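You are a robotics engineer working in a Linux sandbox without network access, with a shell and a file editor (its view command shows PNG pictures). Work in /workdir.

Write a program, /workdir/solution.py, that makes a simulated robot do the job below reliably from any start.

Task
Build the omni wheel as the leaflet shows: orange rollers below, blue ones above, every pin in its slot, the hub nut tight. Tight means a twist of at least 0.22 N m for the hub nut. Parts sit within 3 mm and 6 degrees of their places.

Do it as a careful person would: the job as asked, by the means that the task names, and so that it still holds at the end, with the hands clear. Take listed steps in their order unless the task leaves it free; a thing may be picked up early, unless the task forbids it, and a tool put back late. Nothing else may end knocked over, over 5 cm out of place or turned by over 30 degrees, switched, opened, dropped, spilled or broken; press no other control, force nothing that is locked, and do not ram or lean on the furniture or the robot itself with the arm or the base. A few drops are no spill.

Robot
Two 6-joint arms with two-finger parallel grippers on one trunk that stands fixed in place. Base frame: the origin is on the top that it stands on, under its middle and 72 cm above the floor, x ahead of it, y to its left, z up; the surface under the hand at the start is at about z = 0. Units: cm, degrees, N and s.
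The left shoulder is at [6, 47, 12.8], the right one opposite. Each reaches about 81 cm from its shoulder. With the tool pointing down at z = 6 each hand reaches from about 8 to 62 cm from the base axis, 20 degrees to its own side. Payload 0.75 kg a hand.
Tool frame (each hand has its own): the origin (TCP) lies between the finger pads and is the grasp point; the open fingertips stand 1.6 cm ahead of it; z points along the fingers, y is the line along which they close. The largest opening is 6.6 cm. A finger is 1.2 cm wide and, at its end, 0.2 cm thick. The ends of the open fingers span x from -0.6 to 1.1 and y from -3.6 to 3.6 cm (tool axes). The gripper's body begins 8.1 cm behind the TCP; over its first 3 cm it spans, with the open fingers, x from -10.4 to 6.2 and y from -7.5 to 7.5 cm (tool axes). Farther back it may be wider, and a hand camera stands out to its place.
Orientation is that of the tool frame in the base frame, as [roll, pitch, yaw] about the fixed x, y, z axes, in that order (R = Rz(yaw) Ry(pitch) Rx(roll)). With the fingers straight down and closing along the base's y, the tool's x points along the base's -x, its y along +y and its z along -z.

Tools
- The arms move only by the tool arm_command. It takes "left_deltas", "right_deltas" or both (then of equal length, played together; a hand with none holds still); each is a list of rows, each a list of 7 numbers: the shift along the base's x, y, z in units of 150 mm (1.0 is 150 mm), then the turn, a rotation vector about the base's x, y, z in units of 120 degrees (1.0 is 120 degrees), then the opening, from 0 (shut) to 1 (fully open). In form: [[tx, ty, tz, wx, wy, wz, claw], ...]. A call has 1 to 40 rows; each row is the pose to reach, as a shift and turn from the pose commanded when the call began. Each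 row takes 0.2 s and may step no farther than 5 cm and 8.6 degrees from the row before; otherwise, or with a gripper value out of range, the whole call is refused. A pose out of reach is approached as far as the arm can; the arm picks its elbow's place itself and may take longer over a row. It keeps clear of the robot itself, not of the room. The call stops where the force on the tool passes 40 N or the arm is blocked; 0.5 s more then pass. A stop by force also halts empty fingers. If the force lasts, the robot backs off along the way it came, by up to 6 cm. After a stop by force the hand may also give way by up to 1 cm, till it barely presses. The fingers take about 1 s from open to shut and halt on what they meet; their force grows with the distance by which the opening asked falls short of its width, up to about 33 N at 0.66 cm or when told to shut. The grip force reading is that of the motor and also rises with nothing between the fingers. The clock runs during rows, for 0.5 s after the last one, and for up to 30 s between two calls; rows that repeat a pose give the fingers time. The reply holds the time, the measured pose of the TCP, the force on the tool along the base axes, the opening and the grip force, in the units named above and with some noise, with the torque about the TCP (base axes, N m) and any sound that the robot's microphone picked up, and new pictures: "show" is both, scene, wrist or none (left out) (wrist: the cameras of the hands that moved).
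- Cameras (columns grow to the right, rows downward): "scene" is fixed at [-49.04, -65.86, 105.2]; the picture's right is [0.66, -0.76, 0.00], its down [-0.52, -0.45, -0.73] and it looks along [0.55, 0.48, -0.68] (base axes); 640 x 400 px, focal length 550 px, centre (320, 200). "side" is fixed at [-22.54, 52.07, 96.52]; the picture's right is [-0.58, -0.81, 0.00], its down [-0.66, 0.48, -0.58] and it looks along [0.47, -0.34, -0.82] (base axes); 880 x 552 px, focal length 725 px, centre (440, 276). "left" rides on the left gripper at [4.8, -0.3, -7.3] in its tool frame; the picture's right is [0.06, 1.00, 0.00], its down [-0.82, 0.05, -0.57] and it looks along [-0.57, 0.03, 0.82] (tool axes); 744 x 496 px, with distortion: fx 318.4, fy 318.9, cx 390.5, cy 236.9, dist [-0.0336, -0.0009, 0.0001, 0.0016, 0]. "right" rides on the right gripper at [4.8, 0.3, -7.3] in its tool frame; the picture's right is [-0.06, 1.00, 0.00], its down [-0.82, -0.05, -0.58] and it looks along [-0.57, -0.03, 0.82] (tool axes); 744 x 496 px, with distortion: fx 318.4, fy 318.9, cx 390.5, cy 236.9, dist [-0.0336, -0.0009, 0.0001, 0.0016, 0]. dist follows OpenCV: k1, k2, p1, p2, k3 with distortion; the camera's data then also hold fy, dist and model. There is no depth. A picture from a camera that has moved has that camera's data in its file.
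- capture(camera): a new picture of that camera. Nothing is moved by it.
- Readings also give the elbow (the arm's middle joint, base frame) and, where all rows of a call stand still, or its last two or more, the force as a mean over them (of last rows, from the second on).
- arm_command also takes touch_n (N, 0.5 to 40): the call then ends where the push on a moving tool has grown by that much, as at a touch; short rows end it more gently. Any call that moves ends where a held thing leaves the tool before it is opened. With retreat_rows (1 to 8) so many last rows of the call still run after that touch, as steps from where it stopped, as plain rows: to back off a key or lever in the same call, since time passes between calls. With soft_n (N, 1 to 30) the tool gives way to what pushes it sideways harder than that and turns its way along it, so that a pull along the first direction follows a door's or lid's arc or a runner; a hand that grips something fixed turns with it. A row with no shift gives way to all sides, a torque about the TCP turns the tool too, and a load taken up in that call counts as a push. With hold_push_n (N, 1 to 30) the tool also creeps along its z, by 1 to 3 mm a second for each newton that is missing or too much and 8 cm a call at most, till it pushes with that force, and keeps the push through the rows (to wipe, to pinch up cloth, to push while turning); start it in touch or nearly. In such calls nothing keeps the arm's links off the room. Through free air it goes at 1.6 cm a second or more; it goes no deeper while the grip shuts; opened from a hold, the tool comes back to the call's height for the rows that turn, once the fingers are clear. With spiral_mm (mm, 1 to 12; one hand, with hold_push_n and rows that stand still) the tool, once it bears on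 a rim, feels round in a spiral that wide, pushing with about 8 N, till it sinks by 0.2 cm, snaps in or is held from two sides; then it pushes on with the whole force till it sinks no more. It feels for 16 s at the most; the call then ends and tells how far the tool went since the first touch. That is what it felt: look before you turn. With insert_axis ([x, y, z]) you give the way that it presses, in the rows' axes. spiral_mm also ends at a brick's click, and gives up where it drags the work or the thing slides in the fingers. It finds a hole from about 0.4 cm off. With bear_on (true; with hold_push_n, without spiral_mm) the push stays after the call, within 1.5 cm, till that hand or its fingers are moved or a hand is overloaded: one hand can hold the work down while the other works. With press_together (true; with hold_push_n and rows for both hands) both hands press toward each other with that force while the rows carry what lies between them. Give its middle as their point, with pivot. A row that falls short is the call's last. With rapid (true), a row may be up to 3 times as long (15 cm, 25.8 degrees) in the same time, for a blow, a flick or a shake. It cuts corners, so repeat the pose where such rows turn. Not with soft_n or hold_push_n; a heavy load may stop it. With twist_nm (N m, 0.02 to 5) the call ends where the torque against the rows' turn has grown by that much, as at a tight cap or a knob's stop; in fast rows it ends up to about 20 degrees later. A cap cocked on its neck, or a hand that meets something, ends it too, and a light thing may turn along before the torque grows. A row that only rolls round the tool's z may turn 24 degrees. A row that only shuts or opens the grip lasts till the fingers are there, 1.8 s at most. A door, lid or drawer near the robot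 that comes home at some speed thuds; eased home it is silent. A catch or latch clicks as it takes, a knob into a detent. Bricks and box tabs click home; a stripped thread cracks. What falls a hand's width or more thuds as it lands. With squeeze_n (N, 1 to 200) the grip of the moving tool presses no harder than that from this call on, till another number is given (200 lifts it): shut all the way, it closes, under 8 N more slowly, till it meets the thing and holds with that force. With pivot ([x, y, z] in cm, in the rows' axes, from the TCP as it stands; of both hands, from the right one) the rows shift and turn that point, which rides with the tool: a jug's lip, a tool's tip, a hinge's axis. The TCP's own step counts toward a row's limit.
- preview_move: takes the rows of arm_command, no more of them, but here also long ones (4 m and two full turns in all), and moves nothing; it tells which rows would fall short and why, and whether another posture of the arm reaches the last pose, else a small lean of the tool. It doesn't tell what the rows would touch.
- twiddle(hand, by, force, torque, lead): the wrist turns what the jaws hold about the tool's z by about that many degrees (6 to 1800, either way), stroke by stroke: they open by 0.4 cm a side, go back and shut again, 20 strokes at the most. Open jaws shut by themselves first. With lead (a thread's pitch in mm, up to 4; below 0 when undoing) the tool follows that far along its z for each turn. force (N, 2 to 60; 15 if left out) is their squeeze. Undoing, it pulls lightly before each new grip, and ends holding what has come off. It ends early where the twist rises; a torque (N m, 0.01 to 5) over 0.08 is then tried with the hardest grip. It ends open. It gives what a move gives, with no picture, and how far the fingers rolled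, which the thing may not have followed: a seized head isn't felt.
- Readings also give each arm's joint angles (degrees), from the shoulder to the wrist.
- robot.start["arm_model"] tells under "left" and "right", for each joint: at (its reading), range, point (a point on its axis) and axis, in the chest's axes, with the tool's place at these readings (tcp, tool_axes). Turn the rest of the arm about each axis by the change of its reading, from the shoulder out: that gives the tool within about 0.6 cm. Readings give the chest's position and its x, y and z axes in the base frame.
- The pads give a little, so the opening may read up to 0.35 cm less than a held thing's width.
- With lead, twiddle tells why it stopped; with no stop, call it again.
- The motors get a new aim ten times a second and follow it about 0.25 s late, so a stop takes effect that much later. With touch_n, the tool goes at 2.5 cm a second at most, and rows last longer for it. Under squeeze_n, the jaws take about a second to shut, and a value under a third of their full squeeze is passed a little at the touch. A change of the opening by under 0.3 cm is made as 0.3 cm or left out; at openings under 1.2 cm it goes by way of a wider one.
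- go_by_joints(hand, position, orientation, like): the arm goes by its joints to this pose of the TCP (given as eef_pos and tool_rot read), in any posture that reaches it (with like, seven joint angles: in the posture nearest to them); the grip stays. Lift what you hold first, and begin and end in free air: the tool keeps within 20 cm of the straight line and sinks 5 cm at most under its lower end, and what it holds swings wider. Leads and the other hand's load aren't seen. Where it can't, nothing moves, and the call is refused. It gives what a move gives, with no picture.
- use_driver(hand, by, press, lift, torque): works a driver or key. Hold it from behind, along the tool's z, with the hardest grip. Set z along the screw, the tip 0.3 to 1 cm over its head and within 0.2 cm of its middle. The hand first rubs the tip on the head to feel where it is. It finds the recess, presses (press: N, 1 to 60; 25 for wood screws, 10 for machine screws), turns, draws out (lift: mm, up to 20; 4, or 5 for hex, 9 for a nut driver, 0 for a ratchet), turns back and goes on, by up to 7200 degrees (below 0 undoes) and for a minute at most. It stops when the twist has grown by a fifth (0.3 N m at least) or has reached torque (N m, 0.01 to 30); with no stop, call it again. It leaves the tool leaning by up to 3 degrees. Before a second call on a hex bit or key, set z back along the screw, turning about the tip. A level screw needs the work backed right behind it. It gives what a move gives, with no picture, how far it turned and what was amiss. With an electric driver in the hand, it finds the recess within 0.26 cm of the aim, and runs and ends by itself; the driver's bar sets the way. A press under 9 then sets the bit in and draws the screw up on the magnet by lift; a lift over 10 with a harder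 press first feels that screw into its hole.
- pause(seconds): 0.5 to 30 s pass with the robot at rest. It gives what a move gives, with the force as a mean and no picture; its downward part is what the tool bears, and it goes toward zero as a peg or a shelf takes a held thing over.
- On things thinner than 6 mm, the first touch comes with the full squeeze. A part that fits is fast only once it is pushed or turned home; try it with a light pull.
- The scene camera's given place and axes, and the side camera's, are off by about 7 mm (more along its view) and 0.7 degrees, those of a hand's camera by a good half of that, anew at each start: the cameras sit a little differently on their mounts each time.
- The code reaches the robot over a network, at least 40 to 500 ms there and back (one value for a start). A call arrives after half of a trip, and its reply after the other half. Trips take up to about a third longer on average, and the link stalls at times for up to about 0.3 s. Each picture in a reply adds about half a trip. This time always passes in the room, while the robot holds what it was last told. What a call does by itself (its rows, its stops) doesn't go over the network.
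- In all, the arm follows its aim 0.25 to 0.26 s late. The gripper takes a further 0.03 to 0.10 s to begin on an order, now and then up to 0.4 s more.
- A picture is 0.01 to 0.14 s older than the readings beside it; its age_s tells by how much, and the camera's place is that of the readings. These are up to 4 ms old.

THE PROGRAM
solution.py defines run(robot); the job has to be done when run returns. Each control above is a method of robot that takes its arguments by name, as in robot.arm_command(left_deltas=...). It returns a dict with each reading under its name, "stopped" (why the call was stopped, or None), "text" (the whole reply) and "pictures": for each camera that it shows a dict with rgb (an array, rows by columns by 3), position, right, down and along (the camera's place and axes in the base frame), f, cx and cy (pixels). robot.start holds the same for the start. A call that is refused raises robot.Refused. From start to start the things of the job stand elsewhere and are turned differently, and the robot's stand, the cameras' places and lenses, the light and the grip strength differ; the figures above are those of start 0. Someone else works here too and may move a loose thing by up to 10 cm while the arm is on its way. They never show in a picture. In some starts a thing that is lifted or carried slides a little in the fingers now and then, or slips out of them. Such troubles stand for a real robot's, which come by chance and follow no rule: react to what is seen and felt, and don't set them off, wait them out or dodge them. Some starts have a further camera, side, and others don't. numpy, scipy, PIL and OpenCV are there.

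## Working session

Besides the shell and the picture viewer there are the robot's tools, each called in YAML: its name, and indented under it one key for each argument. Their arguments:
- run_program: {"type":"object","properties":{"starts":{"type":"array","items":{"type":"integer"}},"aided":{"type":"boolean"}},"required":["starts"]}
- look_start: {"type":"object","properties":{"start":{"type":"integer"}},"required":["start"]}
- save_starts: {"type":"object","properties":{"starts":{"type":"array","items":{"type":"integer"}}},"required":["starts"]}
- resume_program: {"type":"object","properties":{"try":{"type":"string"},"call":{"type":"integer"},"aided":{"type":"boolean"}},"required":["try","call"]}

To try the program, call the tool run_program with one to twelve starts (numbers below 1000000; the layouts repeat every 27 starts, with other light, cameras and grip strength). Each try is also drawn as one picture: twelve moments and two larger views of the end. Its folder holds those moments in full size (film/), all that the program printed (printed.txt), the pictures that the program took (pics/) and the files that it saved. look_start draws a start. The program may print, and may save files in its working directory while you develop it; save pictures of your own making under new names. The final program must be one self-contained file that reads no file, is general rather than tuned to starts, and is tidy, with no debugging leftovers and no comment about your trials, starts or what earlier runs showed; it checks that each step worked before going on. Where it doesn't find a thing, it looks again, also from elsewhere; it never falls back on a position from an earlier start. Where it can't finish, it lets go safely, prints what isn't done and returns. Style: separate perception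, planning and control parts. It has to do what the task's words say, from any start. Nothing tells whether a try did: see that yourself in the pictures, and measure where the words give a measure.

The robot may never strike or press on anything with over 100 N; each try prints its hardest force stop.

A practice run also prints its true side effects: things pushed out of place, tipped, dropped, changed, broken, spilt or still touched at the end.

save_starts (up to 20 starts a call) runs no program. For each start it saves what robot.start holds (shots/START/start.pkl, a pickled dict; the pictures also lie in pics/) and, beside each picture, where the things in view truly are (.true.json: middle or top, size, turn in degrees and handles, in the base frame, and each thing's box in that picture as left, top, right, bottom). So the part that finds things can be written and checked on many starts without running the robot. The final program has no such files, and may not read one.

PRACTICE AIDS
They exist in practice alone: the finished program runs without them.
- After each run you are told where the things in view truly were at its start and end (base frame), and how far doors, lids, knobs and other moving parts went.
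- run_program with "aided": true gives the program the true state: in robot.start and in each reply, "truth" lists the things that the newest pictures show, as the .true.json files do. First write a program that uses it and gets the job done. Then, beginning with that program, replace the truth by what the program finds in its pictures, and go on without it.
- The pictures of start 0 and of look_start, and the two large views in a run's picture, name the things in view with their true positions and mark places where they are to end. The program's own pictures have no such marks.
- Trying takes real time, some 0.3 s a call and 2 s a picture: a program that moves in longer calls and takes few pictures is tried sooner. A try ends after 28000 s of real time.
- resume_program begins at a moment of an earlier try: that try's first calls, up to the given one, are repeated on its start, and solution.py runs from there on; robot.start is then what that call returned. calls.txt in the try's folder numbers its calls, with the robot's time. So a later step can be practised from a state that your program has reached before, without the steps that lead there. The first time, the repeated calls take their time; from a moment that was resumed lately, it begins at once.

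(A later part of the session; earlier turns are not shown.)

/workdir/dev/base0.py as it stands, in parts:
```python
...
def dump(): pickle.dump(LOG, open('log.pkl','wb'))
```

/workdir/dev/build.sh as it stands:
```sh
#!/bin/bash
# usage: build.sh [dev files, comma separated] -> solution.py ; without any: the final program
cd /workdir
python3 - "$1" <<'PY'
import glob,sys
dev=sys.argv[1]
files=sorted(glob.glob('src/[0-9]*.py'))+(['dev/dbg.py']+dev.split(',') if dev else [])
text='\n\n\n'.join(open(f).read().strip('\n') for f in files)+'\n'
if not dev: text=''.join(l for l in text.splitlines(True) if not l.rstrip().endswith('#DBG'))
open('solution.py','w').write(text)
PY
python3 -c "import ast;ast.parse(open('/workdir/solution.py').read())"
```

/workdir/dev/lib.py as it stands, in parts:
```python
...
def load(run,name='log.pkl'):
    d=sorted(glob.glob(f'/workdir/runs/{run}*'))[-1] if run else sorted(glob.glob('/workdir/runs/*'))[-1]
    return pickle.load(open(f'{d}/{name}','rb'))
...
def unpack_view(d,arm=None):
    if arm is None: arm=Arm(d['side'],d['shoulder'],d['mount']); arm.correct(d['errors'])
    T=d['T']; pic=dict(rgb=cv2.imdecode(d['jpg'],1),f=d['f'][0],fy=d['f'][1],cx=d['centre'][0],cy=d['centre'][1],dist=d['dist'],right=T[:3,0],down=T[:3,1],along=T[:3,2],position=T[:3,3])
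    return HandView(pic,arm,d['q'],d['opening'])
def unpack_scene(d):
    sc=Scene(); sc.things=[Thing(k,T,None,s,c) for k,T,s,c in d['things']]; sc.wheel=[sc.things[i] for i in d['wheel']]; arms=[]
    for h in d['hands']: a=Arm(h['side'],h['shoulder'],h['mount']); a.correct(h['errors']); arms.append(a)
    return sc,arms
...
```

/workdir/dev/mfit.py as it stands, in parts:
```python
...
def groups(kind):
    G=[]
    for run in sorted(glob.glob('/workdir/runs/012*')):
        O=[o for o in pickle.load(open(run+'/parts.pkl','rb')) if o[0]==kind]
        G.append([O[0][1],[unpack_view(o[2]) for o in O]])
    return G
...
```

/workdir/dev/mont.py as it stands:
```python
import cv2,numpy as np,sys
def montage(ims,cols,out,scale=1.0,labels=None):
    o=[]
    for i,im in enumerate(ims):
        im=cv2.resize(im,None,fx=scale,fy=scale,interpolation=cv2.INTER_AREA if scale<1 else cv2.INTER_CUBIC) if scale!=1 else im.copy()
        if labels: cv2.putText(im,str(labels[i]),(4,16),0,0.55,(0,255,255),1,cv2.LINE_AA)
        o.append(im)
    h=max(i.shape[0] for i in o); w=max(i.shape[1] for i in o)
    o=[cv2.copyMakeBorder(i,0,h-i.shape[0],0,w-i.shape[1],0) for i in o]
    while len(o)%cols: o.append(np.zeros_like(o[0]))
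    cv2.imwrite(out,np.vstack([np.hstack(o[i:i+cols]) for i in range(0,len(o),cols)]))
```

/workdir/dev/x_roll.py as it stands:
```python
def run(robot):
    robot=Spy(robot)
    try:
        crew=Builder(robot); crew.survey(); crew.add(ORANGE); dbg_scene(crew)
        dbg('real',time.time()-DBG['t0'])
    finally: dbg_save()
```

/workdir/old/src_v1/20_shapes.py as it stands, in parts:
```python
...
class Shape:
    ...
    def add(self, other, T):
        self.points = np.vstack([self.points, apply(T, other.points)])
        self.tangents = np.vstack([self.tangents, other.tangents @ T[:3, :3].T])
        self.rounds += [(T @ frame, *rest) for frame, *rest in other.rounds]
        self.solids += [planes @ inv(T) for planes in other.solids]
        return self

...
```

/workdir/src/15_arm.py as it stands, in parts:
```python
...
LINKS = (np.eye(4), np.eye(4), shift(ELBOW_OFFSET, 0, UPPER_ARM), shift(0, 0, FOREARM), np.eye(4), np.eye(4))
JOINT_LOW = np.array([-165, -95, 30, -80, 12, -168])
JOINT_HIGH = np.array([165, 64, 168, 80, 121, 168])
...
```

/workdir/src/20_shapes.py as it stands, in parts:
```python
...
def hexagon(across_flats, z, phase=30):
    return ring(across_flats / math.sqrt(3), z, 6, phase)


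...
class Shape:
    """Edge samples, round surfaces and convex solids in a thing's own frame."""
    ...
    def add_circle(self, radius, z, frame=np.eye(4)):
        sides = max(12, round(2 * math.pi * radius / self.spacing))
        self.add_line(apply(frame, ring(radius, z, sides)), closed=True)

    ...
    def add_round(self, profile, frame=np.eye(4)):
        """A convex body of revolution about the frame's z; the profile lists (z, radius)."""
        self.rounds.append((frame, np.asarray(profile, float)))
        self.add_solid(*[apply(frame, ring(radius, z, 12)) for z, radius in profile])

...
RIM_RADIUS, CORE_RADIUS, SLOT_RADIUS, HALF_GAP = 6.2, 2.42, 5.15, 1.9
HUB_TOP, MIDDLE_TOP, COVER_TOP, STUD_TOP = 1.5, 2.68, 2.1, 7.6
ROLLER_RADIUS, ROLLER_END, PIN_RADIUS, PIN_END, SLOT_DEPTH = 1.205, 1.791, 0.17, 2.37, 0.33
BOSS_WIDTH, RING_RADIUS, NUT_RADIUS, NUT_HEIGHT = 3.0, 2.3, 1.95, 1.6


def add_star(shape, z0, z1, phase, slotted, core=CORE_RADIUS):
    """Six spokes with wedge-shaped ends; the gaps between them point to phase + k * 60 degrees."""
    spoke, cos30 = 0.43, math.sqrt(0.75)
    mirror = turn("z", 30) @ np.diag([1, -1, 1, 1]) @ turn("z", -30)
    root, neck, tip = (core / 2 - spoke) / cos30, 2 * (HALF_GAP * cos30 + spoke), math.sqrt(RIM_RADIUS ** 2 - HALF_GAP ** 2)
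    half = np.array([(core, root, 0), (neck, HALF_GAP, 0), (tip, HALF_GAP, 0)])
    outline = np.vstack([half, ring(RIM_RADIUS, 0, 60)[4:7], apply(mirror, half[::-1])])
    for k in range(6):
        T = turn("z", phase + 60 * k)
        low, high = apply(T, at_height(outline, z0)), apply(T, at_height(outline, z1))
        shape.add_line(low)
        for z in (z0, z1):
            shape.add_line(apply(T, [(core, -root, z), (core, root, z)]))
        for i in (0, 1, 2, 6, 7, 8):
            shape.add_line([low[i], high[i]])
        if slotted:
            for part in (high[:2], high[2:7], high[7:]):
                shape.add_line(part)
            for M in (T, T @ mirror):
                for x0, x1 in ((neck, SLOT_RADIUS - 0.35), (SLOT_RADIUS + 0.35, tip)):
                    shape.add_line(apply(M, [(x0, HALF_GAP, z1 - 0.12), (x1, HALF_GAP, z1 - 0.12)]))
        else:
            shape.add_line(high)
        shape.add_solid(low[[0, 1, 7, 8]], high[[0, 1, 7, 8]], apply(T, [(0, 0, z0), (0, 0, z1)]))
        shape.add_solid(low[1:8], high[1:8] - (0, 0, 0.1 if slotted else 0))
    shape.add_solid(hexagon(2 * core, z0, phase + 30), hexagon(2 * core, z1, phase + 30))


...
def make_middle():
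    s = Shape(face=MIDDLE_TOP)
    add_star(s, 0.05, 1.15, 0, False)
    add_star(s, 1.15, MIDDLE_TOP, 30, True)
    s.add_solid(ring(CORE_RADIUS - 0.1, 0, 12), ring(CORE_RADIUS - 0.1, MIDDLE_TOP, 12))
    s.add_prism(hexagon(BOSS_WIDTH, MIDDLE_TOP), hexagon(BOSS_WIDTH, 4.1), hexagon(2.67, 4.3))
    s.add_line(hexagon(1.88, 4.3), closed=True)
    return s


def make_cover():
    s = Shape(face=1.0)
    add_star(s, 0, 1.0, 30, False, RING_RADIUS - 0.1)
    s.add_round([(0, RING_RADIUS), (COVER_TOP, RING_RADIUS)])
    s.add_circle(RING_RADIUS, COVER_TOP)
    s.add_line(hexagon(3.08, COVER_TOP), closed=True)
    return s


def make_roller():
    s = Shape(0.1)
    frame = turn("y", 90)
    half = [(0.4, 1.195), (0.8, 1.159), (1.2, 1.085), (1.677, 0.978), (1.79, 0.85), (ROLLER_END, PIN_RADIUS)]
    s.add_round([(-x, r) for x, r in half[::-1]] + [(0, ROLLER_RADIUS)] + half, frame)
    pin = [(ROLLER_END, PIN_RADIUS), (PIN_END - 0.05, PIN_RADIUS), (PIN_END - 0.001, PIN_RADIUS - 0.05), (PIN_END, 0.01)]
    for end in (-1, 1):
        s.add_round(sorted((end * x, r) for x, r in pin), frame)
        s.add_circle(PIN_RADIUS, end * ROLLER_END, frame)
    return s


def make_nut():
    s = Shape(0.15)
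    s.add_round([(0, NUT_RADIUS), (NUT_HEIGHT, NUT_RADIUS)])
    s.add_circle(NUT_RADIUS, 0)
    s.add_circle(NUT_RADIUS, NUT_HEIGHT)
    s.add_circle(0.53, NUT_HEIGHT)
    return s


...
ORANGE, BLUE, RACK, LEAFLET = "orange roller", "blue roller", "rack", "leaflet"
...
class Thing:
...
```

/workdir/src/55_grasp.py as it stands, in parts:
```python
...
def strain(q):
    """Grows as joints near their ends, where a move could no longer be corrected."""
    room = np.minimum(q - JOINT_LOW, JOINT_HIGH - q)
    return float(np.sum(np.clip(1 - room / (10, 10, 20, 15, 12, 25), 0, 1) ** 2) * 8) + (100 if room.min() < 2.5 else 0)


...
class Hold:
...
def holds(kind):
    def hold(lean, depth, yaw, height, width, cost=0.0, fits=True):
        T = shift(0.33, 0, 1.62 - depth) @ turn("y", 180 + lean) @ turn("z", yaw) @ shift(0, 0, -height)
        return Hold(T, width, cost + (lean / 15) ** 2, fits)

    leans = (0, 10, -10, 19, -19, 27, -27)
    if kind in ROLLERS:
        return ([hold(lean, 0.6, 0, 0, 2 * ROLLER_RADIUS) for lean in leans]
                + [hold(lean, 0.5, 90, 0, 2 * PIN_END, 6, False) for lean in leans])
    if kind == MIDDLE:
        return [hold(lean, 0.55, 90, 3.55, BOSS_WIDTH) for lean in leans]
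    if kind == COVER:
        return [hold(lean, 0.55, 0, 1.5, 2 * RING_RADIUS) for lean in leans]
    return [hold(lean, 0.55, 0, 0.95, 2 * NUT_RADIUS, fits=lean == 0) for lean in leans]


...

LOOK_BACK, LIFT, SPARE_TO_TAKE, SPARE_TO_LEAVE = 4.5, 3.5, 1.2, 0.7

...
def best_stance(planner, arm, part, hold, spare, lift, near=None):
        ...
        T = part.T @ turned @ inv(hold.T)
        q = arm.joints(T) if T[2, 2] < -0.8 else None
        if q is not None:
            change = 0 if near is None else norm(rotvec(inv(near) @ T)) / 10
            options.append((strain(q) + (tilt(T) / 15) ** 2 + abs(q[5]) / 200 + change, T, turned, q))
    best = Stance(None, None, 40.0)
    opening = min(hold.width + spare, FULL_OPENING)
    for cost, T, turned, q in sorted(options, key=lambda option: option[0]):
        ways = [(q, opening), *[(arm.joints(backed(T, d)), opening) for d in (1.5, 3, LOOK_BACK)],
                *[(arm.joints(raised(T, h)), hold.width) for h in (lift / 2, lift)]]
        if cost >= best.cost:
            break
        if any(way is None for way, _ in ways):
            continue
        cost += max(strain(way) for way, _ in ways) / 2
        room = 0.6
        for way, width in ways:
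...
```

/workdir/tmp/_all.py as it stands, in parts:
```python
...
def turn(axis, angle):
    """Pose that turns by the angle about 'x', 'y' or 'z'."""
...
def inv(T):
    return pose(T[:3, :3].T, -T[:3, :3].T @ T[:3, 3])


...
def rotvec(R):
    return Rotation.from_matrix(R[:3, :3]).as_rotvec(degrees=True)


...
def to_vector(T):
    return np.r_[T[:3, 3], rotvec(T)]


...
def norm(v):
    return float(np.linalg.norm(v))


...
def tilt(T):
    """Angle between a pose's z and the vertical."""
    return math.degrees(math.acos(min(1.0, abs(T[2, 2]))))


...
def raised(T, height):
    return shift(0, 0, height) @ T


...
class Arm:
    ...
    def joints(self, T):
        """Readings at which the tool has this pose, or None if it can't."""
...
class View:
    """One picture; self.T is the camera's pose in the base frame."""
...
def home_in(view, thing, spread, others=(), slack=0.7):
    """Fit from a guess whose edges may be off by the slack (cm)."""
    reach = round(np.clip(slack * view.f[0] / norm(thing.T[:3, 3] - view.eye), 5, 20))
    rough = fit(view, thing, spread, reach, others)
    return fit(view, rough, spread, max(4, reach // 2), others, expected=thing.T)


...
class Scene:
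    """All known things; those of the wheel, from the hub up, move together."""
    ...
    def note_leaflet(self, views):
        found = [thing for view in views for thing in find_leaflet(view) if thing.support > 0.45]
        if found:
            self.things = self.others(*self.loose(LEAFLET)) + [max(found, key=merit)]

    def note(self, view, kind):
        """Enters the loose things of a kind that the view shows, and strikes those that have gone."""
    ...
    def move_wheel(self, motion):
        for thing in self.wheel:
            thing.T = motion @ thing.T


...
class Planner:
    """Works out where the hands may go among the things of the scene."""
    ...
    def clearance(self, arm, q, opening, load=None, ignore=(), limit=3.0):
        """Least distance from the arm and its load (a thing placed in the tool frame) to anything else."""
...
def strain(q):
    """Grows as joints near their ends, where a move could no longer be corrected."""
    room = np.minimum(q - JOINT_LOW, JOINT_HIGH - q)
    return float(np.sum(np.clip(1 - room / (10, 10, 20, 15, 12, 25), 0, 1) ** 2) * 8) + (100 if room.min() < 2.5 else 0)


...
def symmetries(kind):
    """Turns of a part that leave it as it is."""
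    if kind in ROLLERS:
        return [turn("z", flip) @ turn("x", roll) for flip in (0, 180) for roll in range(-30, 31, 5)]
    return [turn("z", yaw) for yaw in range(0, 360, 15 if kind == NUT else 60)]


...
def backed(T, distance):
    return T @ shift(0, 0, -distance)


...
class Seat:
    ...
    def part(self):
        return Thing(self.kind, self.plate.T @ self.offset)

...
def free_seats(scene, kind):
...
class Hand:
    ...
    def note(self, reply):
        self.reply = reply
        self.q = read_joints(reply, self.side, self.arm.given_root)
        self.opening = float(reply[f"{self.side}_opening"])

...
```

```bash
cd /workdir && python3 - <<'E'
s=open('src/20_shapes.py').read()
s=s.replace('HUB_TOP, MIDDLE_TOP, COVER_TOP, STUD_TOP = 1.5, 2.68, 2.1, 7.6','HUB_TOP, MIDDLE_TOP, COVER_TOP, STUD_TOP = 1.5, 2.57, 2.1, 7.6')
s=s.replace('= 1.205, 1.791, 0.17, 2.37, 0.33','= 1.15, 1.791, 0.17, 2.37, 0.33').replace('[(0, ROLLER_RADIUS)] + half','[(0, 1.207)] + half')
s=s.replace('add_star(s, 0.05, 1.15, 0, False)\n    add_star(s, 1.15, MIDDLE_TOP, 30, True)','add_star(s, 0.03, 1.02, 0, False)\n    add_star(s, 1.02, MIDDLE_TOP, 30, True)')
s=s.replace('hexagon(BOSS_WIDTH, 4.1), hexagon(2.67, 4.3))','hexagon(BOSS_WIDTH, 4.05), hexagon(2.68, 4.3))').replace('hexagon(1.88, 4.3)','hexagon(1.84, 4.3)')
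s=s.replace('add_star(s, 0, 1.0, 30, False, RING_RADIUS - 0.1)\n    s.add_round([(0, RING_RADIUS), (COVER_TOP, RING_RADIUS)])','add_star(s, 0.03, 1.02, 30, False)\n    s.add_round([(1.02, RING_RADIUS), (COVER_TOP, RING_RADIUS)])').replace('hexagon(3.08, COVER_TOP)','hexagon(3.06, COVER_TOP)')
s=s.replace('s = Shape(face=1.0)','s = Shape(face=1.02)')
s=s.replace('def add_star(shape, z0, z1, phase, slotted, core=CORE_RADIUS):','def add_star(shape, z0, z1, phase, slotted):').replace('spoke, cos30 = 0.43, math.sqrt(0.75)','core, spoke, cos30 = CORE_RADIUS, 0.43, math.sqrt(0.75)')
s=s.replace('''    s.add_round([(0, NUT_RADIUS), (NUT_HEIGHT, NUT_RADIUS)])
    s.add_circle(NUT_RADIUS, 0)
''','''    s.add_round([(0.05, NUT_RADIUS), (NUT_HEIGHT, NUT_RADIUS)])
    s.add_circle(2.0, 0.07)
''').replace('= 3.0, 2.3, 1.95, 1.6','= 3.0, 2.3, 1.925, 1.6')
open('src/20_shapes.py','w').write(s)
E
cat > dev/t30.py <<'E'
from mfit import *
for run in ('011_start0','011_start12'):
    L=load(run)
    for i,f in enumerate(L['fits']):
        if f['tag']!='refit': continue
        v=unpack_view(f['view'])
        new=home_in(v,Thing(f['kind'],f['prior']),(0.8,0.8,0.6,0.1,10,10),[Thing(k,T) for k,T in f['others']],slack=0.5)
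        print(run,i,new.T[:3,3],'pitch',np.degrees(np.arcsin(new.T[2,0])).round(1),round(new.support,2),new.count)
for T,V in groups(ORANGE)+groups(BLUE):
    R=[home_in(v,Thing(ORANGE,T),(0.8,0.8,0.6,0.1,10,10),slack=0.5) for v in V]
    print('pitch',np.array([np.degrees(np.arcsin(r.T[2,0])) for r in R]),'z',np.array([r.T[2,3] for r in R]),'xy sd',np.std([r.T[:2,3] for r in R],0))
E
python3 dev/t30.py
```

```text
011_start0 0 [13.27  8.07  1.63] pitch 0.4 0.01 159
011_start0 1 [18.77 19.42  1.15] pitch 0.2 0.83 160
011_start0 17 [17.01  6.77  2.27] pitch 0.0 0.27 163
011_start0 18 [16.96  8.17  1.03] pitch -1.9 0.81 162
011_start0 22 [17.1   6.53  1.04] pitch -0.7 0.82 162
011_start12 0 [12.45 21.05  0.96] pitch 0.7 0.74 162
011_start12 18 [23.14 -6.44  1.42] pitch -0.1 0.86 159
011_start12 38 [25.96 -5.62  1.52] pitch -1.1 0.94 164
011_start12 56 [17.3  13.45  0.87] pitch 1.4 0.73 163
pitch [-0.31 -1.65  1.2   0.23 -1.46  0.49 -0.93 -1.28] z [1.5  1.43 1.48 1.52 1.43 1.51 1.5  1.42] xy sd [0.01 0.04]
pitch [ 0.33  0.64 -0.01  1.16  0.79  0.66  1.32 -0.21] z [1.47 1.59 1.56 1.52 1.54 1.57 1.53 1.5 ] xy sd [0.02 0.03]
pitch [ 0.25  1.5  -0.06  2.49 -1.85 -3.18  0.11  3.78] z [1.29 1.31 1.39 1.39 1.31 1.34 1.49 1.37] xy sd [0.02 0.04]
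pitch [-1.33 -0.71 -0.54 -0.6  -0.64  1.47 -1.45 -0.53] z [1.38 1.36 1.3  1.4  1.27 1.43 1.36 1.47] xy sd [0.04 0.03]
```

```bash
cd /workdir && dev/build.sh dev/x_roll.py
```

```text
(no output)
```

run_program:
  starts: [12,2]

```text
start 12: the program crashed; ended at 412 s after 184 calls; force stops 0; side effects: none; picture: runs/013_start12/film.png
truly, at the start (base frame, cm): wheel hub middle [40.6, -4.1, 4.0], turned -5.0 degrees; middle plate middle [37.3, 44.4, 2.2], turned 97.0 degrees; cover plate middle [27.5, -44.3, 1.1], turned 4.0 degrees; roller middle [25.5, 7.9, 1.3], turned -113.0 degrees; roller middle [12.9, 21.1, 1.1], turned 53.0 degrees; roller middle [46.3, 9.6, 1.1], turned -110.0 degrees; roller middle [46.8, 32.4, 1.1], turned -59.0 degrees; roller middle [31.3, 7.4, 1.3], turned 112.0 degrees; roller middle [17.5, 13.3, 1.1], turned 162.0 degrees; roller middle [16.2, -3.5, 1.1], turned 113.0 degrees; roller middle [48.6, -31.2, 1.1], turned 50.0 degrees; roller middle [39.9, -40.6, 1.1], turned 39.0 degrees; roller middle [16.5, 6.8, 1.1], turned -125.0 degrees; roller middle [26.6, 0.4, 1.3], turned -106.0 degrees; roller middle [45.7, -23.3, 1.1], turned -74.0 degrees; hub nut middle [53.1, -24.0, 0.8], turned -39.0 degrees
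truly, at the end (base frame, cm): wheel hub middle [40.6, -4.2, 4.0], turned -4.0 degrees; middle plate middle [37.3, 44.4, 2.2], turned 97.0 degrees; cover plate middle [27.5, -44.3, 1.1], turned 4.0 degrees; roller middle [42.8, -8.8, 1.5], turned -154.0 degrees; roller middle [38.4, 0.5, 1.5], turned -154.0 degrees; roller middle [43.6, 0.1, 1.5], turned -35.0 degrees; roller middle [35.5, -3.8, 1.5], turned 86.0 degrees; roller middle [22.8, -6.3, 1.4], turned 89.0 degrees; roller middle [17.5, 13.3, 1.1], turned 162.0 degrees; roller middle [16.2, -3.5, 1.1], turned 113.0 degrees; roller middle [48.6, -31.2, 1.1], turned 50.0 degrees; roller middle [39.9, -40.6, 1.1], turned 39.0 degrees; roller middle [16.5, 6.8, 1.1], turned -125.0 degrees; roller middle [26.6, 0.4, 1.3], turned -106.0 degrees; roller middle [45.7, -23.3, 1.1], turned -74.0 degrees; hub nut middle [53.1, -24.0, 0.8], turned -39.0 degrees
  1.25] right lean 10.0 cost 7.91 seat [45.82 -3.7   1.3 ]
[157 357]   go right 3 True [31.09  7.21  6.28] miss [ 0.05  0.13 -0.44] None
[158 357]    #62 refit orange sup 0.91 n 154 moved [ 0.06  0.09  0.12 -0.    3.36  0.18]
[160 362]   at grip [-0.09  0.19 -0.03 -0.2   0.14  0.05] tilt 11.94
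[161 363]   gripped 2.19 21.6 [-0.05  0.07 -0.03 -0.09 -0.06  0.14]
[164 369]    #63 load orange sup 0.80 n 115 moved [ 0.06  0.09 -0.07  0.   -2.53 -1.07]
[164 369]    #64 wheel hub sup 0.77 n 404 moved [ 0.05  0.08  0.11 -0.28 -0.15 -0.1 ]
[164 369] SETBACK the orange roller can't be fitted as it is held
[165 369]    #65 load orange sup 0.81 n 115 moved [ 0.01 -0.   -0.01  0.   -0.33 -0.02]
[169 381] CARRY orange roller [23.09 -6.06  1.31] right lean 10.0 cost 6.58 seat [45.87 -3.62  1.41]
[171 384]    #66 refit orange sup 0.91 n 162 moved [-0.01  0.09  0.02 -0.   -1.36  0.38]
[173 388]   at grip [ 0.1  -0.1   0.06 -0.09  0.17  0.19] tilt 11.62
[174 389]   gripped 2.18 22.4 [ 0.1  -0.1   0.07 -0.04  0.2   0.1 ]
[177 395]    #67 load orange sup 0.79 n 111 moved [ 0.03 -0.08 -0.02 -0.    1.4  -0.6 ]
[177 395]    #68 wheel hub sup 0.77 n 394 moved [ 0.01 -0.    0.01 -0.08 -0.09 -0.03]
[177 395] SETBACK the orange roller can't be fitted as it is held
[178 395]    #69 load orange sup 0.77 n 111 moved [-0.   -0.    0.    0.    0.06 -0.12]
[179 399]   go right 3 True [23.07 -5.96  6.11] miss [0.04 0.04 0.46] None
[182 406] CARRY orange roller [17.17 13.31  1.25] right lean 0.0 cost 11.31 seat [37.91 -7.65  1.42]
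[184 411]    #70 refit orange sup 0.82 n 161 moved [ -0.04  -0.21  -0.37  -3.31   0.07 177.93]
[184 411] SETBACK the orange roller can't be taken as planned
Traceback (most recent call last):
  File "solution.py", line 1579, in run
    crew=Builder(robot); crew.survey(); crew.add(ORANGE); dbg_scene(crew)
                                        ~~~~~~~~^^^^^^^^
  File "solution.py", line 1484, in add
    self.take(hand, carry.part, carry.hold)
    ~~~~~~~~~^^^^^^^^^^^^^^^^^^^^^^^^^^^^^^
  File "solution.py", line 1423, in take
    before, T = T, stance(T)
                   ~~~~~~^^^
  File "solution.py", line 1414, in stance
    raise Setback(f"the {part.kind} can't be taken as planned")
<run_path>.Setback: the orange roller can't be taken as planned

start 2: the program crashed; ended at 438 s after 178 calls; force stops 0; side effects: omni orange2 is still touched; picture: runs/013_start2/film.png
truly, at the start (base frame, cm): wheel hub middle [32.5, -2.2, 4.0], turned 21.0 degrees; middle plate middle [35.7, 46.6, 2.2], turned -4.0 degrees; cover plate middle [25.9, -39.5, 1.1], turned -98.0 degrees; roller middle [45.0, 22.5, 1.1], turned -173.0 degrees; roller middle [6.3, 13.7, 1.1], turned 94.0 degrees; roller middle [46.3, -7.7, 1.1], turned 109.0 degrees; roller middle [39.8, 33.5, 1.1], turned -93.0 degrees; roller middle [10.9, 1.3, 1.1], turned -178.0 degrees; roller middle [46.0, 12.8, 1.1], turned -120.0 degrees; roller middle [45.7, -16.1, 1.1], turned -152.0 degrees; roller middle [13.1, -24.9, 1.1], turned 3.0 degrees; roller middle [46.1, -24.4, 1.1], turned 40.0 degrees; roller middle [47.2, 0.5, 1.1], turned -83.0 degrees; roller middle [12.1, -12.8, 1.1], turned 169.0 degrees; roller middle [16.8, -7.1, 1.1], turned 54.0 degrees; hub nut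 middle [49.4, -34.6, 0.8], turned -170.0 degrees
truly, at the end (base frame, cm): wheel hub middle [32.8, -2.4, 4.0], turned 21.0 degrees; middle plate middle [35.7, 46.6, 2.2], turned -4.0 degrees; cover plate middle [25.9, -39.5, 1.1], turned -98.0 degrees; roller middle [28.0, -4.2, 1.5], turned -70.0 degrees; roller middle [6.3, 13.7, 1.1], turned 94.0 degrees; roller middle [17.4, 6.1, 4.5], turned 90.0 degrees; roller middle [36.8, -5.6, 1.5], turned -129.0 degrees; roller middle [10.9, 1.3, 1.1], turned -178.0 degrees; roller middle [33.6, 2.7, 1.5], turned -9.0 degrees; roller middle [45.7, -16.1, 1.1], turned -152.0 degrees; roller middle [13.1, -24.9, 1.1], turned 3.0 degrees; roller middle [46.1, -24.4, 1.1], turned 40.0 degrees; roller middle [47.2, 0.5, 1.1], turned -83.0 degrees; roller middle [12.1, -12.8, 1.1], turned 169.0 degrees; roller middle [16.8, -7.1, 1.1], turned 54.0 degrees; hub nut middle [49.4, -34.6, 0.8], turned -170.0 degrees
0.23  0.11]
[150 343]    #64 wheel hub sup 0.75 n 289 moved [ 0.01  0.02  0.03  0.05 -0.11  0.08]
[150 343]   hover error [-0.02 -0.03  1.58  0.   -0.4  -0.06] tilt 15.08
[152 345]    #65 load orange sup 0.75 n 121 moved [ 0.02  0.01 -0.05 -0.    0.07  0.64]
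[152 345]    #66 wheel hub sup 0.74 n 279 moved [-0.01  0.02  0.06 -0.05  0.05 -0.19]
[152 345]   down error [ 0.01 -0.11  0.16  0.   -0.16  0.67]
[155 350]    #67 wheel hub sup 0.71 n 382 moved [-0.    0.13  0.25 -0.45  0.07  0.08]
[155 350]    #68 refit orange sup 0.87 n 114 moved [ 0.02 -0.05 -0.09  0.    1.01 -0.43]
[155 350]   RESULT [-0.09 -0.21 -0.1   0.   -1.19 -0.03]
[155 350] CARRY orange roller [ 5.95 13.53  1.25] left lean 0.0 cost 17.83 seat [28.74  0.9   1.67]
[158 374]    #69 refit orange sup 0.78 n 161 moved [ 0.19 -0.1  -0.42 -0.    1.05 -0.19]
[158 374] SETBACK the orange roller can't be taken as planned
[158 374] CARRY orange roller [46.02 -7.46  1.25] right lean 0.0 cost 19.13 [17.    6.    1.15] None
[162 398]    #70 refit orange sup 0.84 n 159 moved [ 0.01 -0.16 -0.21 -0.01  3.04  0.56]
[164 403]   at grip [-0.09  0.1   0.   -0.36  0.02  0.03] tilt 3.02
[165 404]   gripped 2.17 27.0 [-0.08  0.1  -0.   -0.35  0.02  0.04]
[167 407]    #71 load orange sup 0.74 n 119 moved [-0.03  0.12  0.03 -0.   -3.58 -0.22]
[171 418] CARRY orange roller [16.92  5.99  1.  ] left lean 0.0 cost 11.27 seat [28.74  0.9   1.67]
[174 429]    #72 refit orange sup 0.84 n 160 moved [-0.08 -0.08 -0.03 -0.1  -2.13 -0.11]
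[176 434]   at grip [-0.21 -0.    0.02 -0.01 -0.13 -0.04] tilt 2.06
[177 435]   gripped 2.17 27.5 [-0.21  0.01  0.02 -0.01 -0.13 -0.05]
[178 438] SETBACK the orange roller can't be fitted as it is held
Traceback (most recent call last):
  File "solution.py", line 1579, in run
    crew=Builder(robot); crew.survey(); crew.add(ORANGE); dbg_scene(crew)
                                        ~~~~~~~~^^^^^^^^
  File "solution.py", line 1488, in add
    self.seat_roller(hand, carry.seat)
    ~~~~~~~~~~~~~~~~^^^^^^^^^^^^^^^^^^
  File "solution.py", line 1513, in seat_roller
    T = self.stance_at(hand, seat)
  File "solution.py", line 1509, in stance_at
    raise Setback(f"the {seat.kind} can't be fitted as it is held")
<run_path>.Setback: the orange roller can't be fitted as it is held
```

```bash
cd /workdir; grep -v "go \(left\|right\)" runs/013_start12/printed.txt | grep -v "#[0-9]* \(load\|wheel\)" | cut -c1-150 | sed -n 3,70p
```

```text
[31 78] CARRY orange roller [45.83 32.83  1.25] left lean 0.0 cost 2.79 seat [35.49 -3.06  1.4 ]
[33 114]    #0 refit orange sup 0.77 n 162 moved [ 0.18 -0.45 -0.55 -0.    2.46  1.18]
[36 121]   at grip [-0.05 -0.06 -0.07  0.1  -0.02 -0.01] tilt 2.49
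[37 122]   gripped 2.18 22.0 [-0.07 -0.04 -0.08  0.09 -0.03 -0.01]
[45 138]   hover error [ 0.07 -0.05  1.9   0.    0.2   1.75] tilt 6.96
[47 140]   down error [-0.03  0.01  0.69  0.   -6.56 -0.66]
[53 151]   hover error [-0.06 -0.19  0.84  0.   -0.49 -0.46] tilt 4.59
[56 163]   hover error [-0.01  0.11  1.65  0.    2.81  1.35] tilt 5.15
[61 173]   hover error [-0.02  0.04  1.4   0.   -0.86  0.24] tilt 6.59
[63 175]   down error [0.02 0.02 0.22 0.   4.06 0.01]
[66 180]    #16 refit orange sup 0.87 n 119 moved [-0.05  0.01  0.08  5.11  2.87  0.23]
[66 180]   RESULT [0.08 0.   0.26 0.   1.11 0.14]
[66 180] CARRY orange roller [12.52 21.04  1.24] left lean 0.0 cost 2.99 seat [38.46  1.2   1.36]
[69 191]    #17 refit orange sup 0.76 n 162 moved [-0.09  0.06 -0.43  0.    2.75 -0.24]
[71 195]   at grip [-0.02 -0.08 -0.11  0.1  -0.05 -0.06] tilt 2.8
[72 196]   gripped 2.18 21.7 [-0.01 -0.07 -0.11 -0.01  0.1  -0.02]
[78 209]   hover error [ 0.03 -0.11  1.74  0.   -0.77  0.58] tilt 7.69
[80 211]   down error [-0.    0.03  0.2   0.   -1.98 -1.37]
[83 215]    #25 refit orange sup 0.81 n 137 moved [-0.05 -0.    0.12  0.    3.58  1.34]
[83 215]   RESULT [ 0.04  0.03  0.29  0.   -5.7  -0.25]
[83 215] CARRY orange roller [25.36  8.22  1.25] right lean 10.0 cost 3.35 seat [42.8  -8.12  1.31]
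[86 228]    #26 refit orange sup 0.90 n 154 moved [-0.03  0.07  0.09 -0.01  3.5   0.18]
[89 235]   at grip [-0.06  0.11  0.   -0.02 -0.02 -0.08] tilt 6.49
[90 236]   gripped 2.18 22.3 [-0.1   0.04  0.04 -0.03 -0.18 -0.01]
[98 251]   hover error [ 0.06  0.    1.59  0.   -0.87 -0.04] tilt 12.54
[100 253]   down error [-0.01  0.13  0.46  0.    1.72 -1.18]
[104 260]   hover error [ 0.09 -0.01  1.55  0.   -1.46 -0.06] tilt 13.56
[106 262]   down error [ 0.04  0.1   0.38  0.   -0.38 -0.6 ]
[111 271]   hover error [-0.11  0.    1.62  0.   -1.08 -0.25] tilt 12.84
[113 273]   down error [-0.09  0.    0.12  0.    2.03  0.7 ]
[116 277]    #42 refit orange sup 0.96 n 109 moved [-0.03  0.01 -0.04 -0.   -0.22 -0.01]
[116 277]   RESULT [-0.08  0.02  0.14  0.    1.51  0.54]
[116 277] CARRY orange roller [46.01 10.51  1.25] left lean 10.0 cost 3.7 seat [43.41  0.88  1.35]
[119 286]    #43 refit orange sup 0.83 n 162 moved [-0.19 -0.07 -0.47  0.02 -0.1  -0.75]
[121 291]   at grip [0.2  0.15 0.14 0.16 0.09 0.02] tilt 9.91
[122 292]   gripped 2.18 22.1 [ 0.16  0.14  0.14  0.18 -0.   -0.01]
[127 301]   hover error [ 0.11 -0.02  1.44  0.   -0.99 -0.14] tilt 11.5
[127 301] SETBACK the orange roller can't be fitted as it is held
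[132 310] CARRY orange roller [47.02 18.08  1.08] left lean 10.0 cost 4.93 seat [43.41  0.87  1.3 ]
[134 313]    #49 refit orange sup 0.80 n 162 moved [  0.12  -0.01  -0.26  -0.22  -0.21 178.67]
[136 318]   at grip [ 0.1  -0.08  0.02 -0.11  0.08 -0.02] tilt 10.17
[137 319]   gripped 2.18 21.5 [ 0.11 -0.1   0.05 -0.12  0.08 -0.02]
[145 333]   hover error [-0.02  0.12  1.67  0.    0.74 -0.13] tilt 11.42
[147 336]   down error [-0.11 -0.06  0.36  0.   -0.43 -0.26]
[150 340]   hover error [-0.03 -0.02  1.61  0.    0.37  0.19] tilt 11.79
[152 342]   down error [-0.09  0.01  0.09  0.   -0.08  0.15]
[155 346]    #61 refit orange sup 0.86 n 116 moved [  0.07  -0.02  -0.16   0.56  -7.52 179.22]
[155 346]   RESULT [-0.15  0.05 -0.1   0.   -0.42 -0.47]
[155 346] CARRY orange roller [31.22  7.85  1.25] right lean 10.0 cost 7.91 seat [45.82 -3.7   1.3 ]
[158 357]    #62 refit orange sup 0.91 n 154 moved [ 0.06  0.09  0.12 -0.    3.36  0.18]
[160 362]   at grip [-0.09  0.19 -0.03 -0.2   0.14  0.05] tilt 11.94
[161 363]   gripped 2.19 21.6 [-0.05  0.07 -0.03 -0.09 -0.06  0.14]
[164 369] SETBACK the orange roller can't be fitted as it is held
[169 381] CARRY orange roller [23.09 -6.06  1.31] right lean 10.0 cost 6.58 seat [45.87 -3.62  1.41]
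[171 384]    #66 refit orange sup 0.91 n 162 moved [-0.01  0.09  0.02 -0.   -1.36  0.38]
[173 388]   at grip [ 0.1  -0.1   0.06 -0.09  0.17  0.19] tilt 11.62
[174 389]   gripped 2.18 22.4 [ 0.1  -0.1   0.07 -0.04  0.2   0.1 ]
[177 395] SETBACK the orange roller can't be fitted as it is held
[182 406] CARRY orange roller [17.17 13.31  1.25] right lean 0.0 cost 11.31 seat [37.91 -7.65  1.42]
[184 411]    #70 refit orange sup 0.82 n 161 moved [ -0.04  -0.21  -0.37  -3.31   0.07 177.93]
[184 411] SETBACK the orange roller can't be taken as planned
Traceback (most recent call last):
  File "solution.py", line 1579, in run
    crew=Builder(robot); crew.survey(); crew.add(ORANGE); dbg_scene(crew)
```

```bash
cd /workdir && grep -v "go \(left\|right\)" runs/013_start2/printed.txt | grep "CARRY\|SETB\|error\|RESULT\|STOP" | cut -c1-150 | head -60
```

```text
[31 81] CARRY orange roller [39.25 33.82  1.25] left lean 0.0 cost 2.61 seat [32.98  3.05  1.43]
[42 134]   hover error [-0.01 -0.04  1.55  0.   -0.37  0.34] tilt 9.84
[44 137]   down error [-0.02 -0.01  0.22  0.    0.05  0.76]
[48 144]   hover error [-0.03  0.01  1.62  0.   -0.11 -0.54] tilt 9.81
[50 146]   down error [0.01 0.11 0.83 0.   5.17 1.66]
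[54 153]   hover error [-0.03  0.04  1.65  0.    1.81 -0.01] tilt 10.07
[56 156]   down error [-0.02  0.03  0.38  0.   -2.28 -0.25]
[59 161]   hover error [-0.02  0.05  1.6   0.    2.97  0.11] tilt 9.81
[59 161] SETBACK the roller doesn't go into its slots
[64 172] CARRY orange roller [20.01  6.06  1.21] right lean 0.0 cost 2.2 seat [36.47 -5.24  1.43]
[75 200]   hover error [-0.02 -0.    1.59  0.   -0.65 -0.64] tilt 9.91
[77 203]   down error [-0.05  0.07  0.45  0.    0.75 -0.37]
[81 210]   hover error [-0.02  0.03  1.53  0.   -0.85  0.35] tilt 9.81
[83 212]   down error [-0.05  0.04  0.19  0.   -0.06  0.55]
[86 217]   RESULT [-0.09  0.04  0.18  0.   -3.48 -0.52]
[86 217] CARRY orange roller [44.52 22.83  1.25] left lean 0.0 cost 3.22 seat [27.57 -4.04  1.38]
[99 250]   hover error [-0.07 -0.07  1.72  0.   -0.3   0.44] tilt 10.08
[101 252]   down error [-0.02 -0.02  0.13  0.    1.55 -0.56]
[104 257]   RESULT [-0.04  0.01  0.21  0.    1.74  0.08]
[104 257] CARRY orange roller [45.48 13.25  1.25] left lean 0.0 cost 3.03 seat [33.06  3.03  1.44]
[115 282]   hover error [ 0.   -0.04  1.65  0.   -0.3   0.45] tilt 4.61
[117 285]   down error [0.06 0.11 0.77 0.   4.1  0.21]
[121 292]   hover error [ 0.02 -0.08  1.61  0.    0.57 -0.25] tilt 5.17
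[123 294]   down error [-0.02  0.09  0.53  0.   -0.58  0.19]
[126 299]   hover error [ 0.05  0.03  1.58  0.   -0.01  0.04] tilt 5.0
[128 301]   down error [-0.03  0.06  0.4   0.   -1.15  0.32]
[132 308]   hover error [ 0.   -0.04  1.69  0.    0.27 -0.49] tilt 4.51
[134 311]   down error [-0.    0.04  0.27  0.   -0.36  0.17]
[135 313] SETBACK the roller doesn't go into its slots
[140 324] CARRY orange roller [20.03  6.02  1.28] left lean 0.0 cost 2.42 seat [33.36  2.83  1.42]
[150 343]   hover error [-0.02 -0.03  1.58  0.   -0.4  -0.06] tilt 15.08
[152 345]   down error [ 0.01 -0.11  0.16  0.   -0.16  0.67]
[155 350]   RESULT [-0.09 -0.21 -0.1   0.   -1.19 -0.03]
[155 350] CARRY orange roller [ 5.95 13.53  1.25] left lean 0.0 cost 17.83 seat [28.74  0.9   1.67]
[158 374] SETBACK the orange roller can't be taken as planned
[158 374] CARRY orange roller [46.02 -7.46  1.25] right lean 0.0 cost 19.13 [17.    6.    1.15] None
[171 418] CARRY orange roller [16.92  5.99  1.  ] left lean 0.0 cost 11.27 seat [28.74  0.9   1.67]
[178 438] SETBACK the orange roller can't be fitted as it is held
```

```bash
cd /workdir && cat > dev/t31.py <<'E'
from lib import *
def who(pl,arm,q,opening,ignore):
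    out=[]
    for th in pl.fixtures+pl.scene.things:
        if th in ignore: continue
        c=pl.clearance(arm,q,opening,ignore=[t for t in pl.fixtures+pl.scene.things if t is not th],limit=3)
        out.append((round(float(c),2),th.kind))
    return sorted(out)[:2], round(float(pl.clearance(arm,q,opening,ignore=pl.fixtures+pl.scene.things)),2)
def explain(run,si,fi,seatp):
    L=load(run); f=L['fits'][fi]; d=[s for s in L['scenes'] if s['call']<=f['call']][-1]
    sc,arms=unpack_scene(d); pl=Planner(arms,sc); arm=arms[f['view']['side']=='right']
    load_=inv(f['view']['tool'])@f['T']; w=L['fits'][fi+1]
    if w['tag']=='wheel': sc.move_wheel(w['T']@inv(sc.wheel[0].T))
    seat=min(free_seats(sc,ORANGE),key=lambda s:norm(s.part.T[:2,3]-seatp))
    print(run,fi,'load',to_vector(load_@turn('y',180)),'seat',seat.part.T[:3,3])
    for turned in symmetries(ORANGE):
        T=seat.part.T@turned@inv(load_); q=arm.joints(T)
        if q is None: continue
        ways=[arm.joints(backed(T,4.5)),arm.joints(raised(T,2.6))]
        print(rotvec(turned).round(),'tilt %.0f'%tilt(T),q.round(),'strain %.1f'%strain(q),[w is not None and round(strain(w),1) for w in ways],who(pl,arm,q,3.0,[]))
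explain('013_start12',0,63,(45.8,-3.7)); explain('013_start12',0,46,(43.4,0.9))
E
python3 dev/t31.py | cut -c1-170;  grep -n "load" runs/013_start12/printed.txt | sed -n 17,22p
```

```text
013_start12 63 load [0.34 0.02 1.13 0.2  7.52 0.93] seat [45.87 -3.62  1.41]
[-30.   0.   0.] tilt 31 [ 53.  39.  75. -29.  49. -21.] strain 0.0 [0.0, 0.0] ([(-1.12, 'hub'), (0.01, 'base')], 0.01)
[-25.   0.   0.] tilt 26 [ 52.  40.  72. -21.  53. -28.] strain 0.0 [0.0, 0.0] ([(-1.18, 'hub'), (0.1, 'base')], 0.1)
[-20.   0.   0.] tilt 22 [ 50.  42.  68. -14.  57. -33.] strain 0.0 [0.0, 0.0] ([(-0.92, 'hub'), (0.21, 'base')], 0.21)
[-15.   0.   0.] tilt 18 [ 49.  44.  63.  -8.  62. -38.] strain 0.0 [0.0, 0.0] ([(-0.63, 'hub'), (0.33, 'base')], 0.33)
[-10.   0.   0.] tilt 14 [ 47.  46.  58.  -3.  68. -41.] strain 0.0 [0.0, 0.0] ([(-0.44, 'hub'), (0.46, 'base')], 0.46)
[-5.  0.  0.] tilt 11 [ 46.  49.  52.   2.  74. -44.] strain 0.0 [0.0, 0.0] ([(-0.52, 'hub'), (0.6, 'base')], 0.6)
[0. 0. 0.] tilt 10 [ 44.  53.  45.   6.  81. -46.] strain 0.5 [1.4, 1.4] ([(-0.14, 'hub'), (0.73, 'base')], 0.73)
[5. 0. 0.] tilt 11 [ 43.  57.  36.  10.  88. -46.] strain 4.8 [False, 107.6] ([(0.36, 'hub'), (0.59, 'base')], 0.59)
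[  0.  16. 179.] tilt 14 [ 50.  58.  34. -12.  91. 143.] strain 6.3 [False, False] ([(-0.52, 'hub'), (0.45, 'base')], 0.45)
[  0.  23. 178.] tilt 18 [ 52.  54.  43. -17.  85. 146.] strain 1.2 [3.0, 2.2] ([(-0.68, 'hub'), (0.32, 'base')], 0.32)
[  0.  31. 177.] tilt 22 [ 53.  52.  49. -21.  79. 150.] strain 0.7 [0.9, 0.7] ([(-0.89, 'hub'), (0.2, 'base')], 0.2)
[  0.  39. 176.] tilt 27 [ 55.  50.  55. -27.  75. 155.] strain 1.9 [1.8, 1.4] ([(-1.05, 'hub'), (0.09, 'base')], 0.09)
[  0.  47. 174.] tilt 32 [ 56.  48.  59. -32.  71. 161.] strain 3.9 [3.8, 3.1] ([(-1.1, 'hub'), (-0.01, 'base')], -0.01)
013_start12 46 load [ 0.21 -0.    0.62 -0.25 11.27 -0.9 ] seat [43.41  0.87  1.3 ]
[ -0. -47. 174.] tilt 32 [-43.  45.  67. -35.  53.   6.] strain 0.0 [0.0, 0.0] ([(-1.91, 'leaflet'), (-0.52, 'base')], -0.52)
[ -0. -39. 176.] tilt 27 [-44.  45.  65. -28.  53.   1.] strain 0.0 [0.0, 0.0] ([(-1.16, 'leaflet'), (-0.43, 'base')], -0.43)
[ -0. -31. 177.] tilt 23 [-46.  45.  64. -22.  54.  -3.] strain 0.0 [0.0, 0.0] ([(-0.39, 'leaflet'), (-0.33, 'base')], -0.33)
[ -0. -23. 178.] tilt 19 [-48.  45.  62. -15.  56.  -8.] strain 0.0 [0.0, 0.0] ([(-0.22, 'base'), (-0.22, 'base')], -0.22)
[ -0. -16. 179.] tilt 15 [-50.  46.  59.  -9.  58. -12.] strain 0.0 [0.0, 0.0] ([(-0.09, 'base'), (-0.09, 'base')], -0.09)
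[ -0.  -8. 180.] tilt 12 [-51.  47.  57.  -3.  61. -16.] strain 0.0 [0.0, 0.0] ([(0.04, 'base'), (0.04, 'base')], 0.04)
[  0.   0. 180.] tilt 11 [-53.  49.  54.   2.  64. -19.] strain 0.0 [0.0, 0.0] ([(-0.25, 'hub'), (0.19, 'base')], 0.19)
[  0.   8. 180.] tilt 12 [-55.  50.  51.   7.  67. -21.] strain 0.0 [0.0, 0.1] ([(-0.76, 'hub'), (0.04, 'base')], 0.04)
[  0.  16. 179.] tilt 15 [-56.  52.  47.  12.  71. -23.] strain 0.2 [0.4, 0.6] ([(-0.71, 'hub'), (-0.09, 'base')], -0.09)
[  0.  23. 178.] tilt 18 [-58.  55.  43.  17.  75. -24.] strain 1.0 [2.0, 1.9] ([(-0.94, 'hub'), (-0.21, 'base')], -0.21)
[  0.  31. 177.] tilt 23 [-59.  58.  39.  21.  79. -25.] strain 3.7 [5.7, 4.9] ([(-1.05, 'hub'), (-0.32, 'base')], -0.32)
[  0.  39. 176.] tilt 27 [-61.  61.  33.  26.  84. -25.] strain 10.0 [False, False] ([(-1.31, 'hub'), (-0.42, 'base')], -0.42)
69:[113 273]    #39 load orange sup 0.56 n 114 moved [-0.04  0.    0.04 -0.    2.27  0.35]
79:[125 298]    #44 load orange sup 0.77 n 111 moved [-0.05  0.14  0.21 -0.    0.39  0.84]
81:[127 301]    #46 load orange sup 0.79 n 112 moved [-0.04 -0.    0.04 -0.    0.87  0.06]
85:[128 301]    #48 load orange sup 0.78 n 111 moved [ 0.01  0.   -0.02 -0.   -0.91  0.05]
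90:[140 324]    #50 load orange sup 0.79 n 112 moved [-0.12 -0.1   0.2   0.    0.5   0.68]
92:[145 333]    #52 load orange sup 0.81 n 112 moved [-0.01  0.    0.   -0.   -0.47  0.03]
```

```bash
cd /workdir && python3 - <<'E'
s=open('src/20_shapes.py').read()
s=s.replace('0.17, 2.37, 0.33','0.17, 2.37, 0.23'); open('src/20_shapes.py','w').write(s)
s=open('src/15_arm.py').read()
s=s.replace('[-165, -95, 30, -80, 12, -168]','[-165, -95, 20, -80, 12, -168]'); open('src/15_arm.py','w').write(s)
s=open('src/55_grasp.py').read()
s=s.replace('(10, 10, 20, 15, 12, 25)','(10, 10, 30, 15, 12, 25)').replace('= 4.5, 3.5, 1.2, 0.7','= 3.5, 3.0, 1.2, 0.7').replace('for d in (1.5, 3, LOOK_BACK)]','for d in (1.5, LOOK_BACK)]').replace('hold(lean, 0.6, 0, 0, 2 * ROLLER_RADIUS)','hold(lean, 0.55, 0, 0, 2 * ROLLER_RADIUS)')
open('src/55_grasp.py','w').write(s)
E
cat > dev/t32.py <<'E'
from lib import *
T_=pickle.load(open('/workdir/tmp/truth.pkl','rb'))
out={}
for n in range(27):
    st=pickle.load(open(f'/workdir/shots/{n}/start.pkl','rb'))
    V=[View(st['pictures'][c]) for c in ('scene','side') if c in st['pictures']]
    sc=Scene(); sc.note_leaflet(V)
    for v in V: sc.note(v,RACK)
    sh=[np.add(st['chest position'],st['arm_model'][s]['point'][1]) for s in ('left','right')]
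    out[n]=([(t.kind,t.T) for t in sc.things],sh)
    print(n,[(t.kind[0],t.T[:2,3].round().tolist()) for t in sc.things])
pickle.dump(out,open('/workdir/tmp/furn.pkl','wb'))
print(type(T_),T_[0][:2] if isinstance(T_[0],list) else T_[0])
E
time python3 dev/t32.py
```

```text
0 [('l', [52.0, 11.0]), ('r', [33.0, 29.0]), ('r', [33.0, 38.0]), ('r', [33.0, -14.0])]
1 [('l', [50.0, -10.0]), ('r', [30.0, 27.0]), ('r', [33.0, 19.0])]
2 [('l', [51.0, -2.0]), ('r', [33.0, -24.0]), ('r', [32.0, -16.0])]
3 [('l', [46.0, 7.0]), ('r', [27.0, 22.0]), ('r', [27.0, 31.0]), ('r', [26.0, -12.0])]
4 [('l', [50.0, 1.0]), ('r', [33.0, 24.0]), ('r', [33.0, 16.0]), ('r', [31.0, -15.0])]
5 [('l', [50.0, 19.0]), ('r', [32.0, -13.0]), ('r', [33.0, -6.0]), ('r', [35.0, 33.0])]
6 [('l', [52.0, 7.0]), ('r', [33.0, -2.0]), ('r', [33.0, -11.0]), ('r', [32.0, 25.0]), ('r', [32.0, 34.0])]
7 [('l', [46.0, -0.0]), ('r', [29.0, 27.0]), ('r', [28.0, 17.0])]
8 [('l', [51.0, 4.0]), ('r', [35.0, -20.0]), ('r', [35.0, -12.0]), ('r', [32.0, 30.0]), ('r', [33.0, 21.0])]
9 [('l', [52.0, 16.0]), ('r', [32.0, 34.0]), ('r', [34.0, -6.0]), ('r', [16.0, -50.0])]
10 [('l', [52.0, 9.0]), ('r', [30.0, -6.0]), ('r', [31.0, -16.0]), ('r', [32.0, 25.0]), ('r', [32.0, 34.0])]
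11 [('l', [50.0, -2.0]), ('r', [31.0, -28.0]), ('r', [24.0, 24.0]), ('r', [32.0, 12.0])]
12 [('l', [51.0, 5.0]), ('r', [30.0, -12.0]), ('r', [30.0, -21.0]), ('r', [32.0, 14.0]), ('r', [33.0, 23.0])]
13 [('l', [52.0, -12.0]), ('r', [32.0, 13.0]), ('r', [33.0, 5.0]), ('r', [33.0, -26.0]), ('r', [32.0, -35.0])]
14 [('l', [51.0, -2.0]), ('r', [33.0, 11.0]), ('r', [33.0, -20.0]), ('r', [33.0, -27.0])]
15 [('l', [51.0, -16.0]), ('r', [32.0, 15.0]), ('r', [32.0, 6.0]), ('r', [32.0, -25.0])]
16 [('l', [54.0, 9.0]), ('r', [29.0, -29.0]), ('r', [32.0, 16.0]), ('r', [32.0, -15.0]), ('r', [32.0, 25.0])]
17 [('l', [50.0, -2.0]), ('r', [32.0, -34.0]), ('r', [32.0, -25.0]), ('r', [32.0, 6.0]), ('r', [36.0, 16.0])]
18 [('l', [50.0, 7.0]), ('r', [32.0, -25.0]), ('r', [32.0, -16.0]), ('r', [32.0, 14.0])]
19 [('l', [48.0, 0.0]), ('r', [32.0, -24.0]), ('r', [29.0, 16.0]), ('r', [30.0, -16.0])]
20 [('l', [50.0, 13.0]), ('r', [32.0, -6.0]), ('r', [32.0, 35.0]), ('r', [32.0, -15.0]), ('r', [35.0, 25.0])]
21 [('l', [52.0, -4.0]), ('r', [32.0, 11.0]), ('r', [32.0, -20.0]), ('r', [32.0, 20.0])]
22 [('l', [51.0, 13.0]), ('r', [32.0, 36.0]), ('r', [32.0, 27.0]), ('r', [32.0, -4.0]), ('r', [38.0, -12.0])]
23 [('l', [52.0, 3.0]), ('r', [33.0, -17.0]), ('r', [33.0, -26.0]), ('r', [33.0, 22.0]), ('r', [33.0, 15.0])]
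24 [('l', [51.0, 7.0]), ('r', [31.0, 25.0]), ('r', [31.0, 34.0]), ('r', [32.0, -15.0]), ('r', [32.0, -6.0])]
25 [('l', [50.0, 6.0]), ('r', [26.0, 37.0]), ('r', [31.0, -5.0]), ('r', [31.0, -14.0]), ('r', [30.0, 26.0])]
26 [('l', [51.0, -2.0]), ('r', [32.0, -14.0]), ('r', [32.0, -25.0]), ('r', [31.0, 15.0]), ('r', [34.0, 26.0])]
<class 'dict'> [{'name': 'wheel hub', 'centre': [30.4, 8.0, 4.0], 'size': [11.8, 12.4, 7.6], 'yaw': -170.0, 'tilt': 0, 'foot_top_z': [0.2, 7.8], 'box': [114, -50, 310, 54]}, {'name': 'middle plate', 'centre': [40.2, 53.3, 2.2], 'size': [12.4, 12.4, 4.3], 'yaw': -69.0, 'tilt': 0, 'foot_top_z': [0.0, 4.3], 'box': [665, 28, 804, 177]}]
real	1m31.963s
user	1m37.435s
sys	0m1.664s
```

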